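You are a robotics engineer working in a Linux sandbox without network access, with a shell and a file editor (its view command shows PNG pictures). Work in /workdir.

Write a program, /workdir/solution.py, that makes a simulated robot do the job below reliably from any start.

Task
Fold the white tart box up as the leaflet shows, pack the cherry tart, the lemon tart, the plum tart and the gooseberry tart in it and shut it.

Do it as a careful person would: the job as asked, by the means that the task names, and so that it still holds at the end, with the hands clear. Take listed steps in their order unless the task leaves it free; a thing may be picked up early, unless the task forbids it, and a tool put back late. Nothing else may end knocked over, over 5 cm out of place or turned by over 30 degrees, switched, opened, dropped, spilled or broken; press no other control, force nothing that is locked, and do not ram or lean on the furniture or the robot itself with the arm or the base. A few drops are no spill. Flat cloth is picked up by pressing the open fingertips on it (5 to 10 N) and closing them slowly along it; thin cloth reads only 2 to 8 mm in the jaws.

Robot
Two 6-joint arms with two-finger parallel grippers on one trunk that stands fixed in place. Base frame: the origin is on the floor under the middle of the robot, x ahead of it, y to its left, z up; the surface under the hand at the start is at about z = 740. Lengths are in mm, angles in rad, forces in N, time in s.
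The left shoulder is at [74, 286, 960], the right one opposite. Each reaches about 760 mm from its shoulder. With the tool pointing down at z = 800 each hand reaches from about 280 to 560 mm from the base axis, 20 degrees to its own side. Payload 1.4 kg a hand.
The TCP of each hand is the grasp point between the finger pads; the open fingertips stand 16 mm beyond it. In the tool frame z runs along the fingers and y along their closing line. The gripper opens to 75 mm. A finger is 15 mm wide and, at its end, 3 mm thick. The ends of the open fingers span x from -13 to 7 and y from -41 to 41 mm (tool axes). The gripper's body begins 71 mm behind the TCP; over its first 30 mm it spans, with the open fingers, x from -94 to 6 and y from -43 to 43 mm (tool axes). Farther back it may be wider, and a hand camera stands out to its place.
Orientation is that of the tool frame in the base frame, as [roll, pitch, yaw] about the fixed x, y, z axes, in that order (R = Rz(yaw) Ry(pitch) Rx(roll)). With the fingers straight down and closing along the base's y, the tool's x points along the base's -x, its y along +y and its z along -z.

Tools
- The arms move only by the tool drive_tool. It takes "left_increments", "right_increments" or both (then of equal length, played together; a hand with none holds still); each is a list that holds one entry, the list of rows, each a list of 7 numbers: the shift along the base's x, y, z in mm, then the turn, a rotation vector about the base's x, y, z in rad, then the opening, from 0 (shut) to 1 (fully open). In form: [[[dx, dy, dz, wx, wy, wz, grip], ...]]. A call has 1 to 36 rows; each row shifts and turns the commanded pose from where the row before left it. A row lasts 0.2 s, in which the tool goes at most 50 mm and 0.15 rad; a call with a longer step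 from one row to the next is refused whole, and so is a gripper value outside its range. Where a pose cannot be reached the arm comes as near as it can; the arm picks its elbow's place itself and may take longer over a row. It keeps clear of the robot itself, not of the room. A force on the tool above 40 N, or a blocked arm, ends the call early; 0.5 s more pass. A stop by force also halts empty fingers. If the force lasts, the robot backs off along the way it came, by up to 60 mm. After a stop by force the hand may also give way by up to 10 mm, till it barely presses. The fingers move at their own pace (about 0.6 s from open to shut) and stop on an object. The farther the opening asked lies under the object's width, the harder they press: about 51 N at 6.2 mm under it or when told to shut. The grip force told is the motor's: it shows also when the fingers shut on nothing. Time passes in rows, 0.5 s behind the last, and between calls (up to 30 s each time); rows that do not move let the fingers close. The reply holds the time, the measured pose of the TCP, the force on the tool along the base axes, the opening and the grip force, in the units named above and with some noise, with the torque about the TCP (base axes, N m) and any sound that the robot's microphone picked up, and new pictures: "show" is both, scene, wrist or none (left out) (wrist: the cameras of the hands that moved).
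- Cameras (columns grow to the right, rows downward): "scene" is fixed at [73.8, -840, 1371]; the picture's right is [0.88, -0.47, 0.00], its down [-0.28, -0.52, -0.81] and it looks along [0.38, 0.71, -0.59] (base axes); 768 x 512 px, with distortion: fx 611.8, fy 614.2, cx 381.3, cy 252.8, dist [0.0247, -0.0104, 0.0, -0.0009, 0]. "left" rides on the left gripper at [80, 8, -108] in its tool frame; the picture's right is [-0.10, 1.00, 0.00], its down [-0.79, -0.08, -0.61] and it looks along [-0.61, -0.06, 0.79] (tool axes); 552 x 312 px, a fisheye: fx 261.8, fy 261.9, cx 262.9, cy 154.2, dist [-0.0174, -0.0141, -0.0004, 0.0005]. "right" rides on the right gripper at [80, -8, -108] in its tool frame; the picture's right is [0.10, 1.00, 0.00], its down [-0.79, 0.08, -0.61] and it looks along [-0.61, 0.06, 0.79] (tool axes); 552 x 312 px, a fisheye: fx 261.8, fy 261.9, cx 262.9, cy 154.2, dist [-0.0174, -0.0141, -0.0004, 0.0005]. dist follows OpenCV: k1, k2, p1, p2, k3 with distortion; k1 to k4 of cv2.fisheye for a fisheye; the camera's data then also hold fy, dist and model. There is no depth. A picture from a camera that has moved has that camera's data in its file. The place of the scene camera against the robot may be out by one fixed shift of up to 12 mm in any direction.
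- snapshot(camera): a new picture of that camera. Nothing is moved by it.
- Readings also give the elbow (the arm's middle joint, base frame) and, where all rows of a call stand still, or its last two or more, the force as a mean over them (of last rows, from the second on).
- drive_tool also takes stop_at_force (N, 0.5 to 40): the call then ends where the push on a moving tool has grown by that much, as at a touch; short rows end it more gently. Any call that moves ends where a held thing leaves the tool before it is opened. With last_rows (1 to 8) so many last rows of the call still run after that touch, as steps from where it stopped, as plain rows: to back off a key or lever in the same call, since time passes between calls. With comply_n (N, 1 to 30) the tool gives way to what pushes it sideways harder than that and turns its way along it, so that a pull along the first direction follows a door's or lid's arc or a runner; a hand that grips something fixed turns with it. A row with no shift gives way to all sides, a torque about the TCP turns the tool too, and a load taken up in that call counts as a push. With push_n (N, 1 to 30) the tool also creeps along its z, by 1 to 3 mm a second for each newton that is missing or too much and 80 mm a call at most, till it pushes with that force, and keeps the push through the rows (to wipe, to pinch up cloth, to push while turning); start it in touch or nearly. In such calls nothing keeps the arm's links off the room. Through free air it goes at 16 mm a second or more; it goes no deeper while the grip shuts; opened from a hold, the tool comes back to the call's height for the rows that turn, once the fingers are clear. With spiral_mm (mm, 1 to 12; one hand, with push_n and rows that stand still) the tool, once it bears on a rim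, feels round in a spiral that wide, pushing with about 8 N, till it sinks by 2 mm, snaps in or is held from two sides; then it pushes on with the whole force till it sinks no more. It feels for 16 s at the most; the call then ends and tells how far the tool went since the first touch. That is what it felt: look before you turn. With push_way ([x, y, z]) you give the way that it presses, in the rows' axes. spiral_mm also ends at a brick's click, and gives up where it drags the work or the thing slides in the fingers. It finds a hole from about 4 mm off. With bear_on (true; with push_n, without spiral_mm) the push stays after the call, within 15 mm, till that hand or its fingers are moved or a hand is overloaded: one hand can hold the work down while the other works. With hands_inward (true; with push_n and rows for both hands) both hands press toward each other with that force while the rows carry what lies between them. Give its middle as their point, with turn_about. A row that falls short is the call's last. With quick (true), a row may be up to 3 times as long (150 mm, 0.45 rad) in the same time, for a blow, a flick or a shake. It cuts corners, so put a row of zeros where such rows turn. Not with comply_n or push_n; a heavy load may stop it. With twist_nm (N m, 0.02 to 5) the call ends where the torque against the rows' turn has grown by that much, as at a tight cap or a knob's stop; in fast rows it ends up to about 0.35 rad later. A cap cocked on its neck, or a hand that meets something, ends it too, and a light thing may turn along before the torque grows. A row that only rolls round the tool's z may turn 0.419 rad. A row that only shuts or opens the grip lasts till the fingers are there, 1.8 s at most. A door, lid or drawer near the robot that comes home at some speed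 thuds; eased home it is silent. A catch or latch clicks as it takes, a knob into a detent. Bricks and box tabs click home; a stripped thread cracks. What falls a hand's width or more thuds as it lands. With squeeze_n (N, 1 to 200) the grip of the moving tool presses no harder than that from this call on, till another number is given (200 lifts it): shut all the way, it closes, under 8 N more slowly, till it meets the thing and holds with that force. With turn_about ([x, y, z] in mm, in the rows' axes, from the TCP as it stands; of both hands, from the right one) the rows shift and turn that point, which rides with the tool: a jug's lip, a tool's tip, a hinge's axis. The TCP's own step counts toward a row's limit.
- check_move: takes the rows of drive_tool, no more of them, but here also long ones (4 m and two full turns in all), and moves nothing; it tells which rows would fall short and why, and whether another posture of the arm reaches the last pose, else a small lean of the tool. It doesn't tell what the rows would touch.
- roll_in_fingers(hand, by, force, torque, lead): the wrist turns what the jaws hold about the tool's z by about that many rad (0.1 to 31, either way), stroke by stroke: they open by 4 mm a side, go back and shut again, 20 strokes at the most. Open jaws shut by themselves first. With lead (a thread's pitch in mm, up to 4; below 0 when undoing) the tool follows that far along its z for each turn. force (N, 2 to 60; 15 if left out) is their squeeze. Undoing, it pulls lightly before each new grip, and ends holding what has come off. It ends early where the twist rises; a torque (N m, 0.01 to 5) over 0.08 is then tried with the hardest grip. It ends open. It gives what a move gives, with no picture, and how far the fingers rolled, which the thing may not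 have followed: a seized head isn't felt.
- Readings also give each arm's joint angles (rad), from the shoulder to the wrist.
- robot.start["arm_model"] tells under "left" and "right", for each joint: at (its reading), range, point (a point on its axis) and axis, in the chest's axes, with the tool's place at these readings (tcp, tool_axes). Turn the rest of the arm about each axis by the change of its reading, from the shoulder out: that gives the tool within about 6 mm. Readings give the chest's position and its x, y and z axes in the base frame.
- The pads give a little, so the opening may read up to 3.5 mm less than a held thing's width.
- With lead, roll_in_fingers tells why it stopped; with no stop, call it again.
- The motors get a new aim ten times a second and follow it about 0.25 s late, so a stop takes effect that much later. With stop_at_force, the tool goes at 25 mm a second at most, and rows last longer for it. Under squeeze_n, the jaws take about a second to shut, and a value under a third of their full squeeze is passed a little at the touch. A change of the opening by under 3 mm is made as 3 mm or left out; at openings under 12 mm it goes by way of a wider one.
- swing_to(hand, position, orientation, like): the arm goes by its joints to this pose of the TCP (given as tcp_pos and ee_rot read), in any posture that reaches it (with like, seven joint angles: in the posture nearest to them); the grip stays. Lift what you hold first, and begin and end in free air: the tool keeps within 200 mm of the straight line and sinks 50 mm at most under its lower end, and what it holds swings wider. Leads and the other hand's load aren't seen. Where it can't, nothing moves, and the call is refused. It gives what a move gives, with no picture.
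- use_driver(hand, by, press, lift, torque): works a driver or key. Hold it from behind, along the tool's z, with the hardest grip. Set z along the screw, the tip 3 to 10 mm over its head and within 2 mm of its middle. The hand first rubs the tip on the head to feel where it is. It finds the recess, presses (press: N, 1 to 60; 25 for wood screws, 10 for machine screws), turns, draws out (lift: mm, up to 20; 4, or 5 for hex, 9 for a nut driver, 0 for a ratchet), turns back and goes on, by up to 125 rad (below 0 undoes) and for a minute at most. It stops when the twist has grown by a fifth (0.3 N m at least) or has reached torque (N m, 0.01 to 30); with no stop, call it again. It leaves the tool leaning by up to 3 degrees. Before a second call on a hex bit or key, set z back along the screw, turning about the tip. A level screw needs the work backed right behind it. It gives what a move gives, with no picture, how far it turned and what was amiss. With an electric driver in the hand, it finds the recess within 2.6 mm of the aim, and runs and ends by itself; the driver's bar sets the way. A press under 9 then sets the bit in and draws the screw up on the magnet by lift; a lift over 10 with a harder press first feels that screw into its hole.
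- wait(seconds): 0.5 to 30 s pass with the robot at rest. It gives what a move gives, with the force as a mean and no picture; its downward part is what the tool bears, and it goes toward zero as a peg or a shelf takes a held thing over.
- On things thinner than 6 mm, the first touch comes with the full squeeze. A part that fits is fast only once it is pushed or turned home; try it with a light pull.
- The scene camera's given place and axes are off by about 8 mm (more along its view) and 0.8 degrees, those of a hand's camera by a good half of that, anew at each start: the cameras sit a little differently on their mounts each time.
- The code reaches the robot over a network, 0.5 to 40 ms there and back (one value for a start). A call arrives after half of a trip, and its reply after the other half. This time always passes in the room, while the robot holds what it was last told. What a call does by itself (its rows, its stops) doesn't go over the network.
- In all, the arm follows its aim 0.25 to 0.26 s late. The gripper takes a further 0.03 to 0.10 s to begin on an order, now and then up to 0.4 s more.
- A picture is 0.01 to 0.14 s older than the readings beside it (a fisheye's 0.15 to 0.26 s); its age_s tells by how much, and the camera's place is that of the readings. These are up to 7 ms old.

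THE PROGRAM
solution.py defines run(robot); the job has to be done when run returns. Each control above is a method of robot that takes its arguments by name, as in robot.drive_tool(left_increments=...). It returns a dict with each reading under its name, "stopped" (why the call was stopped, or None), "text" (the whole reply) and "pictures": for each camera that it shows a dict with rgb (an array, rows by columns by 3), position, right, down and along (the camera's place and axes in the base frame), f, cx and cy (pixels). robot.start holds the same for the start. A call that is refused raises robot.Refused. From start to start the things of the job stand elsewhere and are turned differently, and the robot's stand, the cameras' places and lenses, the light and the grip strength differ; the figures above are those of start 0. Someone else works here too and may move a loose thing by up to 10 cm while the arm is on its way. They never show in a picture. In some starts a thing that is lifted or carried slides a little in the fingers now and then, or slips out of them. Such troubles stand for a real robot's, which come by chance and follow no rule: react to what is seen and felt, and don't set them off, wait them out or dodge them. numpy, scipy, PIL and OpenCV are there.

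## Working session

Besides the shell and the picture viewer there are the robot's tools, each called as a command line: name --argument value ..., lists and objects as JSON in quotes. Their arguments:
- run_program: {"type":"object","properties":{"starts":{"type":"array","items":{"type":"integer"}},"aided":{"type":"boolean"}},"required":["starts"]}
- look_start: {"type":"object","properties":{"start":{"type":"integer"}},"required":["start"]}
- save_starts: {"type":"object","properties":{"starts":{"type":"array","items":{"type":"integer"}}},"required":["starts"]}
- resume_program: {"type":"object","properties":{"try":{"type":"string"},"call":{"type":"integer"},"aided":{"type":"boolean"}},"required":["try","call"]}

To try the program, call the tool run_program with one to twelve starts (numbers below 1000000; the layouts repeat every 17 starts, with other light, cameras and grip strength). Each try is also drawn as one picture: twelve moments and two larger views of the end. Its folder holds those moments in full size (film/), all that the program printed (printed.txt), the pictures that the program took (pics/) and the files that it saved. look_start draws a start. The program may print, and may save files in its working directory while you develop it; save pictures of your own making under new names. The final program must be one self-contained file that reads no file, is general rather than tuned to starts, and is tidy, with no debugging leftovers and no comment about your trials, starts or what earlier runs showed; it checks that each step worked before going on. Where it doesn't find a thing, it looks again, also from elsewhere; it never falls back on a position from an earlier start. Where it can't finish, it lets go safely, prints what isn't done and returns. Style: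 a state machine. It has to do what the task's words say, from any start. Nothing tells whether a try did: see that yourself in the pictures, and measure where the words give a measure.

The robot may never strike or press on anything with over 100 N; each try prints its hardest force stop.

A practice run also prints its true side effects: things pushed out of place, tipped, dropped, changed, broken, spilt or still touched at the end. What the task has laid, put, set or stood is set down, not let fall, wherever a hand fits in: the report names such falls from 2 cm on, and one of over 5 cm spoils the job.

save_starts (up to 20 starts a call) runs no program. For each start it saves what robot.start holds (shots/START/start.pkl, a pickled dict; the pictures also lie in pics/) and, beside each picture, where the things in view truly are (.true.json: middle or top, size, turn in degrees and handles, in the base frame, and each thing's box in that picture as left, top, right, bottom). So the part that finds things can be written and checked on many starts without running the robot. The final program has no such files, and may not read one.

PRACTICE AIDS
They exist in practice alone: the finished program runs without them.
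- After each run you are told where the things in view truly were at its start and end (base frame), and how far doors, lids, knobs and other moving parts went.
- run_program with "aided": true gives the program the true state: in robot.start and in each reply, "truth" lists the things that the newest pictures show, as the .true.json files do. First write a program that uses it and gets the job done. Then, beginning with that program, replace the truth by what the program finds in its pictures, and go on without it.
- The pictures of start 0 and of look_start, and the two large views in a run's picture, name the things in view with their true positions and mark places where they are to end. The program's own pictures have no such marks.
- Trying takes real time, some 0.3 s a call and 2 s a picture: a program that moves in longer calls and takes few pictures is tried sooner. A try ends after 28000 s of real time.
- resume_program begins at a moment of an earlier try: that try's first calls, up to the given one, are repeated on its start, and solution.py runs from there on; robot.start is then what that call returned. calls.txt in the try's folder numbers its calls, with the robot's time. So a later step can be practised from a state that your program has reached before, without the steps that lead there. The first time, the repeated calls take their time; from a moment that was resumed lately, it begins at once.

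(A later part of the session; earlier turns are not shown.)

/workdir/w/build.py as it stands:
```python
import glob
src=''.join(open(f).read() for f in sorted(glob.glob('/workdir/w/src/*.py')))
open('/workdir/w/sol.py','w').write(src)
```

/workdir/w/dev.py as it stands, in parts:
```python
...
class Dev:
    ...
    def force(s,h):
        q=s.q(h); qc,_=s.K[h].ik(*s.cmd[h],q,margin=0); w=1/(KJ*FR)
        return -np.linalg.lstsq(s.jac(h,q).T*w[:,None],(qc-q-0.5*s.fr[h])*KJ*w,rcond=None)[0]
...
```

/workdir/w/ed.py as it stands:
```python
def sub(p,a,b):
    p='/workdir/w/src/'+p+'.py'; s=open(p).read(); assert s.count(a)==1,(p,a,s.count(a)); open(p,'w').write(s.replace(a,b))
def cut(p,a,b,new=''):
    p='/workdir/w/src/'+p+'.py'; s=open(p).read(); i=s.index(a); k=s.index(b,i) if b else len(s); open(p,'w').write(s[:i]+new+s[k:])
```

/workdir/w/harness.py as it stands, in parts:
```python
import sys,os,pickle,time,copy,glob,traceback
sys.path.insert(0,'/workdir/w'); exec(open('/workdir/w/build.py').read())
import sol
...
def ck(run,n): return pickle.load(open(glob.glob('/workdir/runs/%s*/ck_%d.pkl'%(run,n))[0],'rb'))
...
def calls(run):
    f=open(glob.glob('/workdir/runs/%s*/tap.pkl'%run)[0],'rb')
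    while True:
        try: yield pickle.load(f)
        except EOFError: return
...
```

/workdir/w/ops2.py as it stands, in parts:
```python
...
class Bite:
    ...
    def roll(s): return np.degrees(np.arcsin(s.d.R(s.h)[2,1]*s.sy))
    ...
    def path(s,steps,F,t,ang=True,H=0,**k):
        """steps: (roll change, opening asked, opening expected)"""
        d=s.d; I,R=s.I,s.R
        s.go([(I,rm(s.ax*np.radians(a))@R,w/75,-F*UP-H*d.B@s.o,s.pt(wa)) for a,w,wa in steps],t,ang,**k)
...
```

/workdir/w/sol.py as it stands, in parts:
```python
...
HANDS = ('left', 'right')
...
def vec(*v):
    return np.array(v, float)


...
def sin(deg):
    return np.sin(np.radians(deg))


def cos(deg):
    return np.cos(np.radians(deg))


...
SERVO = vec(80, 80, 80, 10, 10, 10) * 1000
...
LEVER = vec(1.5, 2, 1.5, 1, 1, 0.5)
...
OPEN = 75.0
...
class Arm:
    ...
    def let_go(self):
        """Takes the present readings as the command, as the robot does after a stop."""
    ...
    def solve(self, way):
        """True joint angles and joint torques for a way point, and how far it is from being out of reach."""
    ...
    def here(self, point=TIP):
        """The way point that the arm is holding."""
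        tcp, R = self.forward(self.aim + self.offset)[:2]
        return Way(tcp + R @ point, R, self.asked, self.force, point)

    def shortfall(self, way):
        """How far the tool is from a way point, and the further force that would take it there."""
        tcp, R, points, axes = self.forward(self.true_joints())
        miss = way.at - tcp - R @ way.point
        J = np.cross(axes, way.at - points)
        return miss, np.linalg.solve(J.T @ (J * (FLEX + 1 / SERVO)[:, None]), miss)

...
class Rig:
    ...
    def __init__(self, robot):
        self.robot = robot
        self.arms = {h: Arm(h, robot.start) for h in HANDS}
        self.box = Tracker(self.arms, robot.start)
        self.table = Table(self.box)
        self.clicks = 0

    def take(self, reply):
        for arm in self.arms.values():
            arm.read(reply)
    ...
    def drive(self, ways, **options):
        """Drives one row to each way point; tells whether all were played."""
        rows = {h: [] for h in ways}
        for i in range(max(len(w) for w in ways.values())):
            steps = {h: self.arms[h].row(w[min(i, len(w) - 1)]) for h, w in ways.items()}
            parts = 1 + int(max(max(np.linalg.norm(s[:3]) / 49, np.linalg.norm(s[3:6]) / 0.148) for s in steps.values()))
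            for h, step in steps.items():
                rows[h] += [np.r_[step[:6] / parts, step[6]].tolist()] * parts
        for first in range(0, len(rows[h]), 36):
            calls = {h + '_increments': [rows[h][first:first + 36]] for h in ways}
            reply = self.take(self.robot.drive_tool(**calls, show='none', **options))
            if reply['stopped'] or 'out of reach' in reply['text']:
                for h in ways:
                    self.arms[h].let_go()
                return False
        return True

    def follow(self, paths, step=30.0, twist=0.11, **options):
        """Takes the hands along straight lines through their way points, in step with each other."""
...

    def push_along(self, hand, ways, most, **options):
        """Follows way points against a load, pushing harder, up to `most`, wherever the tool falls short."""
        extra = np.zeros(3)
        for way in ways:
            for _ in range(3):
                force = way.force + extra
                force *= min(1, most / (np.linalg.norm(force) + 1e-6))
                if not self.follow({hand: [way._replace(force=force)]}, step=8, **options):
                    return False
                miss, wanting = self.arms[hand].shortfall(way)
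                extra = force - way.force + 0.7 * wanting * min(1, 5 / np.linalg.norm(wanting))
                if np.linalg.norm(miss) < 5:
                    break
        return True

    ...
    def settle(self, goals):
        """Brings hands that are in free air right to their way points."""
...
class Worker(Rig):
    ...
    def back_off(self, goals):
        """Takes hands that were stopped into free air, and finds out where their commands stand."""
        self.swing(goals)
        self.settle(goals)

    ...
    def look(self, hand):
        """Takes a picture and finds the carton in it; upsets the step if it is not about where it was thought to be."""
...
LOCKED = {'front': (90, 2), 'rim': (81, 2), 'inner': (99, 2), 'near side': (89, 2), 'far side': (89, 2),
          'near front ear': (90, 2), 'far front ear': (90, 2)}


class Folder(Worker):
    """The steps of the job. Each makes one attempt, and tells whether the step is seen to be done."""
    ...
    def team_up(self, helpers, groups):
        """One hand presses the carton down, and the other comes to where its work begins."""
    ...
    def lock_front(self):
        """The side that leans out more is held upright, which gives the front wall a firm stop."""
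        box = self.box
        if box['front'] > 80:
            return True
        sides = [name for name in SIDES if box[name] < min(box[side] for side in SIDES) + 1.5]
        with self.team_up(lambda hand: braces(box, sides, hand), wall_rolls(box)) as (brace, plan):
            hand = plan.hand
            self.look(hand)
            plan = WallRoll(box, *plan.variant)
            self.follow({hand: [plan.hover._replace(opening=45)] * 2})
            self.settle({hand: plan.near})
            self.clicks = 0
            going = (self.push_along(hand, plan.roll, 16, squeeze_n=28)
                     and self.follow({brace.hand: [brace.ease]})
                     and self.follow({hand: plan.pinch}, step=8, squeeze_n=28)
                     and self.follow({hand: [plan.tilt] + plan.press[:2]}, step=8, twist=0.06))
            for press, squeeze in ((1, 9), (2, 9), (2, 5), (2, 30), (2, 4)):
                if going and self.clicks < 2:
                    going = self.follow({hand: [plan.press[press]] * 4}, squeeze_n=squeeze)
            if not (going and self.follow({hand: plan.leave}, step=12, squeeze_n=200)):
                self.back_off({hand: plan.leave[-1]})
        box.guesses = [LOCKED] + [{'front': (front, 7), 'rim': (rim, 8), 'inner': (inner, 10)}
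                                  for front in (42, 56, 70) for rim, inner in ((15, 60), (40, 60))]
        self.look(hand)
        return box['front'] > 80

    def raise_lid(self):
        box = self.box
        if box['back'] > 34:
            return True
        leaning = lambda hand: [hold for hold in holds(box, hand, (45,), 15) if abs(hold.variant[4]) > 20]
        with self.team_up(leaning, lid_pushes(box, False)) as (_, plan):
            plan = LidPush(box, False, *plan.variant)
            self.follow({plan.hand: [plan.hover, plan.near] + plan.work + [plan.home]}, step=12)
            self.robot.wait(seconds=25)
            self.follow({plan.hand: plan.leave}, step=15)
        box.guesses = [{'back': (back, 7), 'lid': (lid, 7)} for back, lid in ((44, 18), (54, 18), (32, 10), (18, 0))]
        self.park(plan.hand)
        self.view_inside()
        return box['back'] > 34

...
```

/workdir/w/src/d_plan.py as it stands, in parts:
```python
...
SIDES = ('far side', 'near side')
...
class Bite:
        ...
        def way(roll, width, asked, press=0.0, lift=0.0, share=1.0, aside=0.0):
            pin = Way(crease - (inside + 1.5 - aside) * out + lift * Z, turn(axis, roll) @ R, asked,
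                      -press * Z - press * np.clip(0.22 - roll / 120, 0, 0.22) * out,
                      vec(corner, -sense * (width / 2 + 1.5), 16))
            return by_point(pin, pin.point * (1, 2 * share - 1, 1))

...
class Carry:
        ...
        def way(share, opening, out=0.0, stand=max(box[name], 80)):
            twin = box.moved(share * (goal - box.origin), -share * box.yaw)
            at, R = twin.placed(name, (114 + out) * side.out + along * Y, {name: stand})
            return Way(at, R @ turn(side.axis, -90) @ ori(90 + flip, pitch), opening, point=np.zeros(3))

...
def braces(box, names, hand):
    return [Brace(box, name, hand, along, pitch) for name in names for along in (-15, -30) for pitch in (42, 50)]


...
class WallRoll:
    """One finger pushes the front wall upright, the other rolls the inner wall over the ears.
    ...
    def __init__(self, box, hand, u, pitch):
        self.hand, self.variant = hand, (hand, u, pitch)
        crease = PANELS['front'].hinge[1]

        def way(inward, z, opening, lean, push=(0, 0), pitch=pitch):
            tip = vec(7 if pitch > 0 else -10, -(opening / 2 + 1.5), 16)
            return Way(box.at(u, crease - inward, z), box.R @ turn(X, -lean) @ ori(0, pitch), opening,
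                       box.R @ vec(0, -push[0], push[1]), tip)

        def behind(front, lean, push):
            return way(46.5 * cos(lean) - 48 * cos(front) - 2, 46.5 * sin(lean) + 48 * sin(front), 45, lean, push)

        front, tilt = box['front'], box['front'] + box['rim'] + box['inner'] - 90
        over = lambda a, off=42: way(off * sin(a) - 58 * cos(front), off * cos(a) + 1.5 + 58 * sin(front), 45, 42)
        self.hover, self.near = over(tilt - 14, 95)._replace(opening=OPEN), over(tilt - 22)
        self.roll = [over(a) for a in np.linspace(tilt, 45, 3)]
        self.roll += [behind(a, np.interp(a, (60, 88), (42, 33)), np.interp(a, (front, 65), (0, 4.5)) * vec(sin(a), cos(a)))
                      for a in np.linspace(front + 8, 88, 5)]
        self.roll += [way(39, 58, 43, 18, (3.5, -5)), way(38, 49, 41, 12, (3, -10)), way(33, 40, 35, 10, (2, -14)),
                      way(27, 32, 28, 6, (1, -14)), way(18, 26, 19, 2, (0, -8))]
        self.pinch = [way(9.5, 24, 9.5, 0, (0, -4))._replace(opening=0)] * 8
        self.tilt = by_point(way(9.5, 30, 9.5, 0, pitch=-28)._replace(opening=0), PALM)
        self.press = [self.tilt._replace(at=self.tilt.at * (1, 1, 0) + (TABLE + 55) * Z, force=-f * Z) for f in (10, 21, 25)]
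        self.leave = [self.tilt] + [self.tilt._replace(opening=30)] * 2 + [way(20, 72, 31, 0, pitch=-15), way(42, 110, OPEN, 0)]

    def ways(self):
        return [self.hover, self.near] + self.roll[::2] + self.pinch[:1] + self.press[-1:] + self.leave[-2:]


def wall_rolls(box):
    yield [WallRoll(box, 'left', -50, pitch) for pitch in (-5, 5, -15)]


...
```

```bash
cd /workdir/w; sed -i "s#runs/%s\*/tap.pkl'%run)\[0\]#runs/%s*/tap.pkl'%run)[0] if not os.path.exists('/workdir/runs/%s/tap.pkl'%run) else '/workdir/runs/%s/tap.pkl'%run#" harness.py; grep -n "tap.pkl" harness.py | cut -c1-220; cat > /tmp/e.py <<'EOF'
import sys; sys.path.insert(0,'/workdir/w')
from ed import *
sub('c_move','''        self.clicks = 0

''','''        self.clicks = 0
        self.slipped = False

''')
sub('c_move','''                for h in ways:
                    self.arms[h].let_go()
                return False
        return True
''','''                self.halt(ways, reply['stopped'])
                return False
        return True

    def halt(self, moving, reason):
        """A stop leaves both hands slack, so one that was pressing takes that up again."""
        pressing = {h: [arm.here()] for h, arm in self.arms.items() if reason and h not in moving and arm.force.any()}
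        for h in HANDS if reason else moving:
            self.arms[h].let_go()
        if pressing:
            self.follow(pressing)
        self.slipped = 'left the tool' in str(reason)
''')
sub('c_move','''    def push_along(''','''    def insist(self, paths, **options):
        """Follows way points, and does so again if it was only the card slipping in the jaws that stopped it."""
        for _ in range(3):
            if self.follow(paths, **options):
                return True
            if not self.slipped:
                break
        return False

    def push_along(''')
sub('c_move','if not self.follow({hand: [way._replace(force=force)]}, step=8, **options):','if not self.insist({hand: [way._replace(force=force)]}, step=8, **options):')
cut('d_plan','''        self.roll = [over(a) for a''','''        self.pinch = [way(9.5''','''        self.stand = [over(a) for a in np.linspace(tilt, 45, 3)]
        self.stand += [behind(a, np.interp(a, (60, 88), (42, 33)), np.interp(a, (front, 65), (0, 4.5)) * vec(sin(a), cos(a)))
                       for a in np.linspace(front + 8, 88, 5)]
        self.stand += [way(39, 58, 43, 18, (3.5, -5))]
        self.roll = [way(38, 49, 41, 12, (3, -10)), way(33, 40, 35, 10, (2, -14)), way(27, 32, 28, 6, (1, -14)),
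                     way(18, 26, 19, 2, (0, -8))]
''')
sub('d_plan','''self.roll[::2] + self.pinch[:1]''','''self.stand[::2] + self.roll[::2] + self.pinch[:1]''')
cut('f_steps','''        if box['front'] > 80:
            return True
        sides =''','    def raise_lid','''        if self.clicks > 1 and box['front'] > 80:
            return True
        sides = [name for name in SIDES if box[name] < min(box[side] for side in SIDES) + 1.5]
        with self.team_up(lambda hand: braces(box, sides, hand), wall_rolls(box)) as (brace, plan):
            hand = plan.hand
            self.look(hand)
            plan = WallRoll(box, *plan.variant)
            if not (self.roll_wall(plan) and self.follow({brace.hand: [brace.ease]}) and self.press_tabs(plan)):
                self.back_off({hand: plan.leave[-1]})
        box.guesses = [LOCKED] + SPRUNG * (self.clicks < 2)
        self.look(hand)
        return self.clicks > 1 and box['front'] > 80

    def roll_wall(self, plan):
        """Rolls the inner wall down and pinches it, again and again until the hand has sunk right over the wall."""
        hand = plan.hand
        if self.box['front'] > 80:
            return self.follow({hand: plan.leave[:-3:-1]}) and self.insist({hand: plan.pinch}, step=8, squeeze_n=28)
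        self.clicks = 0
        self.follow({hand: [plan.hover._replace(opening=45)] * 2})
        self.settle({hand: plan.near})
        going = self.push_along(hand, plan.stand, 12, squeeze_n=28)
        for first in (0, 1, 1, 1):
            going = going and self.push_along(hand, plan.roll[first:], 18) and self.insist({hand: plan.pinch}, step=8)
            if self.arms[hand].shortfall(plan.pinch[0])[0][2] > -9:
                break
        return going

    def press_tabs(self, plan):
        """Presses on the rim while the jaws ease and tighten, until both tabs have clicked."""
        hand = plan.hand
        going = self.insist({hand: [plan.tilt] + plan.press[:2]}, step=8, twist=0.06)
        for press, squeeze in ((1, 9), (2, 9), (2, 5), (2, 30), (2, 4), (2, 30), (2, 3)):
            if going and self.clicks < 2:
                going = self.insist({hand: [plan.press[press]] * 4}, squeeze_n=squeeze)
        return going and self.insist({hand: plan.leave}, step=12, squeeze_n=200)

''')
sub('f_steps',''''near front ear': (90, 2), 'far front ear': (90, 2)}
''',''''near front ear': (90, 2), 'far front ear': (90, 2)}
SPRUNG = [{'front': (front, 6), 'rim': (rim, 3), 'inner': (inner, 8)}
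          for front in (28, 40, 52) for rim, inner in ((4, 46), (8, 64), (20, 82))]
''')
sub('d_plan','''        self.hover, self.near = over(tilt - 14, 95)._replace(opening=OPEN), over(tilt - 22)
''','''        self.hover, self.near = over(tilt - 14, 95)._replace(opening=OPEN), over(tilt - 22)
''')
EOF
python3 /tmp/e.py; sed -n '/^class WallRoll/,/^def wall_rolls/p' src/d_plan.py | tail -22
```

```text
16:        s.f=open('tap.pkl','wb'); s.note('start',{},robot.start)
56:    f=open(glob.glob('/workdir/runs/%s*/tap.pkl'%run)[0] if not os.path.exists('/workdir/runs/%s/tap.pkl'%run) else '/workdir/runs/%s/tap.pkl'%run,'rb')
        def behind(front, lean, push):
            return way(46.5 * cos(lean) - 48 * cos(front) - 2, 46.5 * sin(lean) + 48 * sin(front), 45, lean, push)

        front, tilt = box['front'], box['front'] + box['rim'] + box['inner'] - 90
        over = lambda a, off=42: way(off * sin(a) - 58 * cos(front), off * cos(a) + 1.5 + 58 * sin(front), 45, 42)
        self.hover, self.near = over(tilt - 14, 95)._replace(opening=OPEN), over(tilt - 22)
        self.stand = [over(a) for a in np.linspace(tilt, 45, 3)]
        self.stand += [behind(a, np.interp(a, (60, 88), (42, 33)), np.interp(a, (front, 65), (0, 4.5)) * vec(sin(a), cos(a)))
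                       for a in np.linspace(front + 8, 88, 5)]
        self.stand += [way(39, 58, 43, 18, (3.5, -5))]
        self.roll = [way(38, 49, 41, 12, (3, -10)), way(33, 40, 35, 10, (2, -14)), way(27, 32, 28, 6, (1, -14)),
                     way(18, 26, 19, 2, (0, -8))]
        self.pinch = [way(9.5, 24, 9.5, 0, (0, -4))._replace(opening=0)] * 8
        self.tilt = by_point(way(9.5, 30, 9.5, 0, pitch=-28)._replace(opening=0), PALM)
        self.press = [self.tilt._replace(at=self.tilt.at * (1, 1, 0) + (TABLE + 55) * Z, force=-f * Z) for f in (10, 21, 25)]
        self.leave = [self.tilt] + [self.tilt._replace(opening=30)] * 2 + [way(20, 72, 31, 0, pitch=-15), way(42, 110, OPEN, 0)]

    def ways(self):
        return [self.hover, self.near] + self.stand[::2] + self.roll[::2] + self.pinch[:1] + self.press[-1:] + self.leave[-2:]


def wall_rolls(box):
```

```bash
cd /workdir/w; cat > /tmp/e.py <<'EOF'
import sys; sys.path.insert(0,'/workdir/w')
from ed import *
sub('d_plan','''way(20, 72, 31, 0, pitch=-15), way(42, 110, OPEN, 0)]
''','''way(20, 72, 31, 0, pitch=-15), way(42, 110, OPEN, 0)]
        if front > 80:
            self.hover, self.near, self.stand, self.roll = self.leave[-1], self.leave[-2], [], []
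''')
sub('f_steps','''        if self.box['front'] > 80:
            return self.follow({hand: plan.leave[:-3:-1]}) and self.insist({hand: plan.pinch}, step=8, squeeze_n=28)
        self.clicks = 0
''','''        self.clicks = 0 if plan.stand else self.clicks
''')
sub('f_steps','''self.insist({hand: plan.pinch}, step=8)
            if self''','''self.insist({hand: plan.pinch}, step=8, squeeze_n=28)
            if self''')
sub('f_steps','''        if self.clicks > 1 and box['front'] > 80:
            return True
''','''        stood = box['front'] > 80
        if stood and self.clicks > 1:
            return True
''')
sub('f_steps','''        return self.clicks > 1 and box['front'] > 80
''','''        return box['front'] > 80 and (stood or self.clicks > 1)
''')
EOF
python3 /tmp/e.py; awk '/lock the front/{p=1} p{print}' /workdir/runs/080_start10/log.txt | head -14 | cut -c1-170; awk '/lock the front/{p=1} p{print}' /workdir/runs/080_start15/log.txt | head -90 | cut -c1-190
```

```text
#386 t959 lock the front wall
    room 23 (right,-30,35,20,28,17) (left,-50,-5)
    #391 r q0.76 (392 -25 y-2) d(-16 +10 +1.8) ri=2/-5 in=53/61!
    #397 l q0.69 (392 -24 y-2) d(-16 +9 +1.8) fr=30/29 ri=2/-5 in=53/60!
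    #422 >> stopped in row 4 (left hand): the held thing left the tool; the commanded pose is now the measured one 
    #429 l q0.61/0.72/0.73/0.72/0.73/0.72/0.54 (393 -19 y-3) d(-18 +8 +2.1) fr=52/47 ri=18/41! in=71/51!
#429 t1008 lock the front wall
    room 23 (right,-30,35,20,28,17) (left,-50,-5)
    #434 r q0.74 (393 -19 y-3) d(-19 +10 +2.1) ri=18/39! in=71/51!
    #440 l FAIL0.50 (393 -20 y-3) d(-19 +11 +2.1) ri=18/39! in=71/51!
    #440 l FAIL0.48 (393 -20 y-3) d(-29 +11 +2.1) ri=18/39! in=71/51!
    UPSET in look < lock_front < advance
#441 t1027 find the carton again
    #446 l q0.81 (393 -20 y-3) d(-16 +10 +1.8) ri=18/38! in=71/52!
#313 t812 lock the front wall
    room 24 (right,-30,35,20,28,17) (left,-50,-5)
    #318 r q0.74 (376 7 y6) d(+3 -7 -1.8) ri=2/4 NBE=90/89
    #324 l q0.67 (376 7 y6) d(+2 -8 -1.7)
    #354 >>  heard: click, click
    #357 l q0.75/0.47/0.46/0.47/0.43/0.79/0.75 (380 14 y3) d(-2 -16 -0.4) fr=90/84 ri=78/11! in=101/84! NS=89/77! FS=89/82
#357 t869 fold the far wing
    room 20 far wing(right,-208,0,5,38)
    #364 r q0.73 (380 14 y3) d(-2 -14 -0.8) NS=89/77!
#372 t899 fold the far wing
    #374 r q0.70 (380 14 y3) d(-3 -12 -0.5) NS=89/77!
#379 t915 fold the far wing
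    #381 r q0.72 (379 13 y3) d(-1 -10 -1.1) NS=89/77!
#386 t931 fold the far wing
    #388 r q0.72 (379 13 y3) d(-0 -10 -1.2) NS=89/77! FW=16/18
    #395 >> stopped in row 13 (right hand): the force on the tool passed its limit at 40 N (the readings are from after the stop); the commanded pose is now the measured one 
#400 t950 fold the far wing
    #402 r q0.79 (375 16 y1) d(+0 -11 -0.5) NS=89/77! FW=35/36
#411 t993 fold the far wing
    #413 r q0.62 (375 16 y1) d(+1 -11 -1.0) NS=89/77! FS=89/86 FW=90/83
#413 t994 fold the near wing
    room 27 near wing(right,-258,180,5,38)
    #417 r q0.70 (375 16 y1) d(+2 -11 -0.7) NS=89/77! FW=90/85
#424 t1020 fold the near wing
    #426 r q0.76 (374 16 y1) d(+1 -11 -0.5) NS=89/77!
#433 t1037 fold the near wing
    #435 r q0.78 (373 16 y1) d(+2 -11 -0.8) NS=89/77!
#442 t1054 fold the near wing
    #444 r q0.80 (373 16 y1) d(+2 -10 -1.1) NS=89/77! NW=14/18
#449 t1068 fold the near wing
    #451 r q0.82 (373 16 y1) d(+1 -10 -1.1) NS=89/77! NW=36/39 FW=90/88
#458 t1110 fold the near wing
    #460 r q0.81 (373 16 y1) d(+2 -10 -1.2) NS=89/77! NW=83/83
#460 t1111 fold the flap
    room 31 flap(right,-40,0,5,38)
    #464 r q0.75 (373 16 y1) d(+3 -9 -1.1) ri=78/12! in=?/88 NS=89/77!
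#470 t1132 fold the flap
    #472 r q0.68 (372 15 y1) d(+1 -8 -0.6) ri=78/12! fl=15/16 NS=89/77! FS=89/89
#480 t1149 fold the flap
    #482 r q0.70 (373 15 y1) d(+0 -8 -0.8) ri=78/13! fl=36/37 NS=89/77! NBE=90/85
#490 t1166 fold the flap
    #492 r q0.72 (373 15 y1) d(-0 -7 -0.9) ri=78/13! fl=41/42 NS=89/76!
#500 t1182 fold the flap
    #502 r q0.70 (373 15 y1) d(+1 -8 -0.9) ri=78/13! fl=47/47 NS=89/76! NBE=90/85
#502 t1183 crease the back wall
    room 12 (left,20,0,5,0,15) (near wing,right,-232,5,47,54)
    #509 l q0.71 (373 15 y1) d(+3 -9 -1.2) fr=90/89 ri=78/13! in=101/85! NS=89/76! NBE=90/85
    #515 r q0.63 (373 15 y1) d(+2 -9 -1.1) ri=78/13! in=101/85! NS=89/76! NBE=90/85
    #525 r q0.52 (373 15 y1) d(+4 -8 -0.6) ri=78/14! in=101/86! ba=?/12 li=10/6 NS=89/84
#525 t1240 raise the lid
    room 2 (left,45,-35,5,-28,15) (right,5)
    #532 l q0.61 (373 15 y1) d(+4 -8 -0.9) ri=78/19! in=101/84! FW=?/92
    #549 l q0.68/0.62/0.68/0.69 (372 16 y1) d(+6 -6 -1.4) ri=81/20! in=98/83! ba=?/42 li=?/12
    #549 count_packed  c(428 382)d(+6 -6) l(335 400)d(+2 -1) g(312 -420)d(-12 -9) p(508 -330)d(-8 -14)
#549 t1311 pack the tarts
    room 20 (plum,right,-4,5,75) (plum,right,30,5,64)
    #556 spot_tart  c(428 382)d(+6 -6) l(335 400)d(+2 -1) g(312 -420)d(-12 -9) p(510 -330)d(-6 -14)
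    #561 spot_tart  c(428 382)d(+6 -6) l(335 400)d(+2 -1) g(312 -420)d(-12 -9) p(510 -330)d(-5 -14)
    #572 r q0.70 (372 16 y1) d(+6 -5 -1.2) ri=81/21! ba=44/45 li=18/15 fl=52/47 NS=89/88 NBE=90/88
    grip [-3.  0.  0.] w42.9
    #591 l q0.66 (372 16 y1) d(+6 -5 -1.2) ri=81/23! in=98/81!
    #591 count_packed  c(428 382)d(+6 -6) l(335 400)d(+2 -1) g(312 -420)d(-12 -9) P(349 -26)d(+3 -6)in(-27 -36 z12)
#591 t1374 pack the tarts
    room 19 (cherry,left,13,18,75) (cherry,left,-45,18,64)
    #595 spot_tart  l(335 400)d(+2 -1) g(312 -420)d(-12 -9) c(432 386)d(+12 -3) P(349 -26)d(+3 -6)in(-27 -36 z12)
    #600 spot_tart  l(335 400)d(+2 -1) g(312 -420)d(-12 -9) c(433 384)d(+12 -6) P(349 -26)d(+3 -6)in(-27 -36 z12)
    #611 l q0.57 (372 16 y1) d(+6 -6 -1.2) ri=81/22! in=98/82!
    grip [-3.  0.  0.] w43.1
    #625 l q0.61 (373 16 y1) d(+5 -5 -1.2) ri=81/22! in=98/81!
    #625 count_packed  l(335 400)d(+2 -1) g(312 -420)d(-12 -9) C(411 -28)d(+3 -9)in(34 -36 z12) P(349 -26)d(+2 -6)in(-27 -36 z12)
#625 t1416 pack the tarts
    room 23 (lemon,left,45,50,75) (lemon,left,17,50,75)
    #630 spot_tart  g(312 -420)d(-12 -9) l(346 398)d(+13 -4) C(411 -28)d(+3 -9)in(34 -36 z12) P(349 -26)d(+2 -6)in(-27 -36 z12)
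    grip [-3.  0.  0.] w44.0
    #657 spot_tart  g(312 -420)d(-12 -9) l(468 424)d(+18 -6) C(411 -28)d(+3 -9)in(34 -36 z12) P(349 -26)d(+2 -6)in(-27 -36 z12)
#657 t1456 pack the tarts
    room 23 (lemon,left,17,50,75) (lemon,left,17,50,75)
    #659 spot_tart  g(312 -420)d(-12 -9) l(464 424)d(+14 -6) C(411 -28)d(+3 -9)in(34 -36 z12) P(349 -26)d(+2 -6)in(-27 -36 z12)
    grip [-3.  0.  0.] w44.0
    #685 spot_tart  g(312 -420)d(-12 -9) l(468 428)d(+14 -4) C(411 -28)d(+3 -9)in(34 -36 z12) P(349 -26)d(+2 -6)in(-27 -36 z12)
#685 t1484 pack the tarts
    room 23 (lemon,left,67,50,75) (lemon,left,19,50,75)
    #689 spot_tart  g(312 -420)d(-12 -9) l(466 424)d(+14 -8) C(411 -28)d(+3 -9)in(34 -36 z12) P(349 -26)d(+2 -6)in(-27 -36 z12)
    grip [-3.  0.  0.] w45.1
    #715 spot_tart  g(312 -420)d(-12 -9) l(508 452)d(+15 -5) C(411 -28)d(+3 -9)in(34 -36 z12) P(349 -26)d(+2 -6)in(-27 -36 z12)
#715 t1518 pack the tarts
    room 23 (lemon,left,19,50,75) (lemon,left,19,50,75)
    #717 spot_tart  g(312 -420)d(-12 -9) l(507 452)d(+14 -4) C(411 -28)d(+3 -9)in(34 -36 z12) P(349 -26)d(+2 -6)in(-27 -36 z12)
    grip [-3.  0.  0.] w45.1
    #743 spot_tart  g(312 -420)d(-12 -9) l(508 450)d(+16 -6) C(411 -28)d(+3 -9)in(34 -36 z12) P(349 -26)d(+2 -6)in(-27 -36 z12)
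```

resume_program --try "080_start5" --call 396 --aided true

```text
start 5: the program ran to its end; ended at 1020 s after 86 calls; force stops 0; side effects: none; picture: runs/085_start5/film.png
truly, at the start (base frame, mm): white tart box middle [480.0, -38.0, 741.0], turned -174.0 degrees; cherry tart middle [453.0, 383.0, 750.0], turned -130.0 degrees; white tart box inside top [480.0, -40.0, 743.0], turned -174.0 degrees; lemon tart middle [583.0, 246.0, 750.0], turned 121.0 degrees; plum tart middle [340.0, -350.0, 750.0], turned 123.0 degrees; gooseberry tart middle [588.0, -476.0, 750.0], turned -50.0 degrees; white tart box right front ear middle [362.0, 64.0, 741.0], turned to -0.0 degrees (shut 90.0, open 0.0); white tart box inner wall middle [463.0, 131.0, 741.0], turned to -0.0 degrees (shut 90.0, open 0.0); white tart box wall top middle [466.0, 102.0, 741.0], turned to -0.0 degrees (shut 90.0, open 0.0); white tart box front wall middle [469.0, 74.0, 741.0], turned to -0.0 degrees (shut 90.0, open 0.0); white tart box right back ear middle [384.0, -160.0, 741.0], turned to 0.0 degrees (shut 90.0, open 0.0); white tart box right side middle [373.0, -48.0, 741.0], turned to -0.0 degrees (shut 90.0, open 0.0); white tart box right lid wing middle [405.0, -269.0, 741.0], turned to 0.0 degrees (shut 90.0, open 0.0); white tart box back wall middle [491.0, -150.0, 741.0], turned to -0.0 degrees (shut 90.0, open 0.0); white tart box left front ear middle [575.0, 84.0, 741.0], turned to -0.0 degrees (shut 90.0, open 0.0); white tart box lid middle [501.0, -256.0, 741.0], turned to 0.0 degrees (shut 90.0, open 0.0)
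truly, at the end (base frame, mm): white tart box middle [384.0, 0.0, 742.0], turned 177.0 degrees; cherry tart middle [453.0, 383.0, 750.0], turned -130.0 degrees; white tart box inside top [384.0, -1.0, 743.0], turned 177.0 degrees; lemon tart middle [583.0, 246.0, 750.0], turned 121.0 degrees; plum tart middle [377.0, -446.0, 750.0], turned 111.0 degrees; gooseberry tart middle [588.0, -476.0, 750.0], turned -50.0 degrees; white tart box right side middle [302.0, 5.0, 767.0], turned to 88.2 degrees (shut 90.0, open 0.0); white tart box right back ear middle [326.0, -80.0, 768.0], turned to 89.2 degrees (shut 90.0, open 0.0); white tart box wall top middle [389.0, 84.0, 794.0], turned to 70.5 degrees (shut 90.0, open 0.0); white tart box right front ear middle [336.0, 87.0, 768.0], turned to 89.9 degrees (shut 90.0, open 0.0); white tart box inner wall middle [389.0, 80.0, 770.0], turned to 108.2 degrees (shut 90.0, open 0.0); white tart box front wall middle [389.0, 87.0, 767.0], turned to 89.8 degrees (shut 90.0, open 0.0); white tart box left front ear middle [442.0, 80.0, 768.0], turned to 89.6 degrees (shut 90.0, open 0.0); white tart box back wall middle [378.0, -112.0, 741.0], turned to -0.0 degrees (shut 90.0, open 0.0); white tart box left back ear middle [433.0, -86.0, 768.0], turned to 89.5 degrees (shut 90.0, open 0.0); white tart box left side middle [466.0, -5.0, 767.0], turned to 88.4 degrees (shut 90.0, open 0.0)
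truly, parts that move: white tart box right front ear turns from 90 (shut) to 0 (open) degrees: -0 at the start, -0 to 90.8 on the way, 89.9 at the end; white tart box inner wall turns from 90 (shut) to 0 (open) degrees: -0 at the start, -0 to 123.8 on the way, 108.2 at the end; white tart box wall top turns from 90 (shut) to 0 (open) degrees: -0 at the start, -0 to 74.9 on the way, 70.5 at the end; white tart box front wall turns from 90 (shut) to 0 (open) degrees: -0 at the start, -0 to 90.6 on the way, 89.8 at the end; white tart box right back ear turns from 90 (shut) to 0 (open) degrees: 0 at the start, 0 to 89.3 on the way, 89.2 at the end; white tart box right side turns from 90 (shut) to 0 (open) degrees: -0 at the start, -0 to 91.4 on the way, 88.2 at the end; white tart box right lid wing turns from 90 (shut) to 0 (open) degrees: 0 at the start, 0 to 0 on the way, 0 at the end; white tart box back wall turns from 90 (shut) to 0 (open) degrees: -0 at the start, -0.1 to 0.3 on the way, -0 at the end
```

```bash
cd /workdir/runs; tail -n +14 085*/log.txt
```

```text
    #438 F[-0.  2.  0.] w45 in37 z72 fr=90 ri=10 in=64 NS=91 FS=80 NFE=90 FFE=91
    #440 F[-1.  1.  4.] w42 in38 z53 fr=90 ri=13 in=92 NS=91 FS=80 NFE=90 FFE=91
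    #442 F[0. 1. 3.] w42 in38 z53 fr=90 ri=13 in=92 NS=91 FS=80 NFE=90 FFE=91
    #444 F[-0.  0.  3.] w42 in38 z53 fr=90 ri=13 in=92 NS=91 FS=80 NFE=90 FFE=91
    #446 F[-1.  2.  7.] w42 in43 z47 fr=90 ri=13 in=98 NS=91 FS=81 NFE=91 FFE=91
    #448 F[-0.  0. 15.] w36 in38 z43 fr=90 ri=12 in=107 NS=91 FS=82 NFE=91 FFE=90
    #449 >> stopped in row 1 (left hand): the held thing left the tool; the commanded pose is now the measured one 
    #450 >> stopped in row 2 (left hand): the held thing left the tool; the commanded pose is now the measured one 
    #451 F[ 1. -0.  2.] w36 in37 z40 fr=90 ri=13 in=112 NS=91 FS=83 NFE=91 FFE=90
    #453 F[ 1. -1.  7.] w36 in34 z35 fr=90 ri=16 in=117 NS=91 FS=84 NFE=91 FFE=90
    #455 F[ 0. -2.  5.] w36 in33 z35 fr=90 ri=17 in=117 NS=91 FS=84 NFE=91 FFE=90
    #457 F[-1. -3.  6.] w29 in29 z31 fr=90 ri=22 in=120 NS=91 FS=85 NFE=91 FFE=90
    #459 F[-0. -3.  3.] w20 in20 z27 fr=90 ri=32 in=124 NS=91 FS=86 NFE=91 FFE=90
    #461 F[-1.  0.  1.] w8 in10 z24 fr=91 ri=56 in=123 NS=91 FS=88 NFE=90 FFE=90
    #464 F[-7.  1. 22.] w8 in10 z23 fr=90 ri=60 in=120 NS=91 FS=88 NFE=90 FFE=90
    #466 F[-6.  1. 22.] w9 in10 z23 fr=90 ri=61 in=118 NS=89 FS=88 NFE=90 FFE=90
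    #468 F[-3. -1. 25.] w9 in10 z22 fr=90 ri=62 in=118 NS=88 FS=88 NFE=90 FFE=90
    #470 F[-2. -1. 26.] w9 in10 z22 fr=90 ri=67 in=113 NS=88 FS=88 NFE=90 FFE=90
    #472 F[-4. -2. 26.] w9 in10 z22 fr=90 ri=67 in=113 NS=88 FS=88 NFE=90 FFE=90
    #474 F[-1. -1. 25.] w9 in10 z22 fr=90 ri=70 in=110 NS=88 FS=88 NFE=90 FFE=90
    #476 F[-0. -2. 26.] w9 in10 z22 fr=90 ri=70 in=110 NS=88 FS=88 NFE=90 FFE=90
    #478 F[ 1. -2. 25.] w9 in10 z21 fr=90 ri=75 in=105 NS=88 FS=89 NFE=90 FFE=90
    #480 F[ 0. -0.  0.] w75 in39 z109 fr=90 ri=71 in=108 NS=88 FS=88 NFE=90 FFE=90
    #482 l q0.79/0.44/0.50/0.38/0.40/0.38/0.44/0.48/0.38/0.42 (384 -2 y-3) d(-1 +11 +1.8) fr=90/89 ri=70/81! in=108/99! FS=88/88
```

```bash
cd /workdir/w; cat > /tmp/e.py <<'EOF'
import sys; sys.path.insert(0,'/workdir/w')
from ed import *
sub('f_steps','''        for press, squeeze in ((1, 9), (2, 9), (2, 5), (2, 30), (2, 4), (2, 30), (2, 3)):
            if going and self.clicks < 2:
                going = self.insist({hand: [plan.press[press]] * 4}, squeeze_n=squeeze)
''','''        for press, squeeze, opening in ((1, 9, 0), (2, 4, 0), (2, 4, 13), (2, 30, 0), (3, 4, 0), (3, 4, 13), (3, 30, 0), (3, 4, 13)):
            if going and self.clicks < 2:
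                going = self.insist({hand: [plan.press[press]._replace(opening=opening)] * 4}, squeeze_n=squeeze)
''')
sub('d_plan','for f in (10, 21, 25)]','for f in (10, 21, 25, 29)]')
EOF
python3 /tmp/e.py; python3 - <<'EOF'
import sys; sys.path.insert(0,'/workdir/w')
from harness import *
j=ck('080_start5',396); p=WallRoll(j.box,'left',-50,-5); a=j.arms['left']
for w in p.press+[p.press[0]._replace(force=-34*Z)]:
    q,t,r=a.solve(w); print(w.force,round(r),(t/SERVO*1000).round(),np.linalg.norm(t/SERVO*LEVER).round(2))
EOF
```

```text
[ -0.  -0. -10.] 41 [  0.  52.  23. -36.   2.   0.] 0.11
[ -0.  -0. -21.] 28 [  0. 108.  49. -75.   4.   0.] 0.24
[ -0.  -0. -25.] 23 [  0. 129.  58. -89.   5.   0.] 0.29
[ -0.  -0. -29.] 19 [   0.  150.   68. -104.    6.    0.] 0.33
[ -0.  -0. -34.] 13 [   0.  176.   79. -122.    7.    0.] 0.39
```

resume_program --try "080_start5" --call 396 --aided true

```text
start 5: the program ran to its end; ended at 1030 s after 94 calls; force stops 0; side effects: none; picture: runs/086_start5/film.png
truly, at the start (base frame, mm): white tart box middle [480.0, -38.0, 741.0], turned -174.0 degrees; cherry tart middle [453.0, 383.0, 750.0], turned -130.0 degrees; white tart box inside top [480.0, -40.0, 743.0], turned -174.0 degrees; lemon tart middle [583.0, 246.0, 750.0], turned 121.0 degrees; plum tart middle [340.0, -350.0, 750.0], turned 123.0 degrees; gooseberry tart middle [588.0, -476.0, 750.0], turned -50.0 degrees; white tart box right front ear middle [362.0, 64.0, 741.0], turned to -0.0 degrees (shut 90.0, open 0.0); white tart box inner wall middle [463.0, 131.0, 741.0], turned to -0.0 degrees (shut 90.0, open 0.0); white tart box wall top middle [466.0, 102.0, 741.0], turned to -0.0 degrees (shut 90.0, open 0.0); white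 tart box front wall middle [469.0, 74.0, 741.0], turned to -0.0 degrees (shut 90.0, open 0.0); white tart box right back ear middle [384.0, -160.0, 741.0], turned to 0.0 degrees (shut 90.0, open 0.0); white tart box right side middle [373.0, -48.0, 741.0], turned to -0.0 degrees (shut 90.0, open 0.0); white tart box right lid wing middle [405.0, -269.0, 741.0], turned to 0.0 degrees (shut 90.0, open 0.0); white tart box back wall middle [491.0, -150.0, 741.0], turned to -0.0 degrees (shut 90.0, open 0.0); white tart box left front ear middle [575.0, 84.0, 741.0], turned to -0.0 degrees (shut 90.0, open 0.0); white tart box lid middle [501.0, -256.0, 741.0], turned to 0.0 degrees (shut 90.0, open 0.0)
truly, at the end (base frame, mm): white tart box middle [385.0, -1.0, 742.0], turned 176.0 degrees; cherry tart middle [453.0, 383.0, 750.0], turned -130.0 degrees; white tart box inside top [385.0, -3.0, 743.0], turned 176.0 degrees; lemon tart middle [583.0, 246.0, 750.0], turned 121.0 degrees; plum tart middle [377.0, -446.0, 750.0], turned 111.0 degrees; gooseberry tart middle [588.0, -476.0, 750.0], turned -50.0 degrees; white tart box right side middle [303.0, 4.0, 767.0], turned to 88.8 degrees (shut 90.0, open 0.0); white tart box right back ear middle [327.0, -81.0, 768.0], turned to 89.2 degrees (shut 90.0, open 0.0); white tart box right front ear middle [338.0, 85.0, 768.0], turned to 89.6 degrees (shut 90.0, open 0.0); white tart box wall top middle [391.0, 82.0, 793.0], turned to 81.8 degrees (shut 90.0, open 0.0); white tart box inner wall middle [390.0, 78.0, 768.0], turned to 97.3 degrees (shut 90.0, open 0.0); white tart box front wall middle [391.0, 85.0, 767.0], turned to 89.5 degrees (shut 90.0, open 0.0); white tart box back wall middle [378.0, -113.0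, 742.0], turned to -0.0 degrees (shut 90.0, open 0.0); white tart box left back ear middle [433.0, -88.0, 768.0], turned to 89.5 degrees (shut 90.0, open 0.0); white tart box left side middle [467.0, -7.0, 767.0], turned to 88.9 degrees (shut 90.0, open 0.0); white tart box right lid wing middle [274.0, -217.0, 742.0], turned to 0.0 degrees (shut 90.0, open 0.0)
truly, parts that move: white tart box right front ear turns from 90 (shut) to 0 (open) degrees: -0 at the start, -0 to 91.1 on the way, 89.6 at the end; white tart box inner wall turns from 90 (shut) to 0 (open) degrees: -0 at the start, -0 to 124.7 on the way, 97.3 at the end; white tart box wall top turns from 90 (shut) to 0 (open) degrees: -0 at the start, -0 to 81.9 on the way, 81.8 at the end; white tart box front wall turns from 90 (shut) to 0 (open) degrees: -0 at the start, -0 to 90.6 on the way, 89.5 at the end; white tart box right back ear turns from 90 (shut) to 0 (open) degrees: 0 at the start, 0 to 89.3 on the way, 89.2 at the end; white tart box right side turns from 90 (shut) to 0 (open) degrees: -0 at the start, -0 to 92 on the way, 88.8 at the end; white tart box right lid wing turns from 90 (shut) to 0 (open) degrees: 0 at the start, 0 to 0 on the way, 0 at the end; white tart box back wall turns from 90 (shut) to 0 (open) degrees: -0 at the start, -0 to 0.1 on the way, -0 at the end
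```

```bash
cd /workdir/runs; tail -n +24 086*/log.txt
```

```text
    #456 >> stopped in row 1 (left hand): the held thing left the tool; the commanded pose is now the measured one 
    #458 F[0. 0. 1.] w28 in30 z31 fr=90 ri=26 in=118 NS=92 FS=86 NFE=91 FFE=90
    #460 F[-1. -3.  5.] w28 in27 z25 fr=90 ri=28 in=122 NS=92 FS=86 NFE=91 FFE=90
    #462 F[-1. -4.  1.] w28 in26 z25 fr=90 ri=28 in=124 NS=92 FS=86 NFE=91 FFE=90
    #464 F[-1. -4.  2.] w28 in26 z24 fr=90 ri=28 in=124 NS=92 FS=86 NFE=91 FFE=90
    #465 >> stopped in row 4 (left hand): the held thing left the tool; the commanded pose is now the measured one 
    #467 F[ 0.  0. -1.] w19 in20 z23 fr=90 ri=37 in=125 NS=92 FS=87 NFE=91 FFE=90
    #469 F[-0. -5. -3.] w19 in19 z24 fr=90 ri=37 in=125 NS=92 FS=87 NFE=91 FFE=90
    #471 F[-1. -2. -1.] w8 in10 z21 fr=91 ri=57 in=122 NS=92 FS=88 NFE=90 FFE=90
    #474 F[-5.  0. 23.] w8 in11 z19 fr=90 ri=59 in=121 NS=91 FS=88 NFE=90 FFE=90
    #476 F[-5. -0. 21.] w8 in11 z19 fr=90 ri=59 in=121 NS=91 FS=88 NFE=90 FFE=90
    #478 F[-7.  1. 26.] w8 in11 z19 fr=90 ri=59 in=120 NS=91 FS=88 NFE=90 FFE=90
    #480 F[-1. -1. 26.] w13 in13 z21 fr=90 ri=70 in=108 NS=88 FS=88 NFE=90 FFE=90
    #482 F[-0. -1. 26.] w9 in11 z21 fr=90 ri=73 in=107 NS=88 FS=88 NFE=90 FFE=90
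    #484 F[ 2. -3. 29.] w9 in11 z18 fr=90 ri=73 in=107 NS=88 FS=88 NFE=90 FFE=90
    #485 >>  heard: click, click
    #486 F[ 1. -1. 27.] w13 in13 z18 fr=90 ri=82 in=99 NS=89 FS=89 NFE=90 FFE=90
    #488 F[ 1. -0. -0.] w75 in38 z108 fr=90 ri=82 in=97 NS=89 FS=89 NFE=90 FFE=90
    #490 l q0.80 (385 -3 y-4) d(-1 +11 +2.5) fr=90/88 ri=82/81 in=97/99 FS=89/89
```

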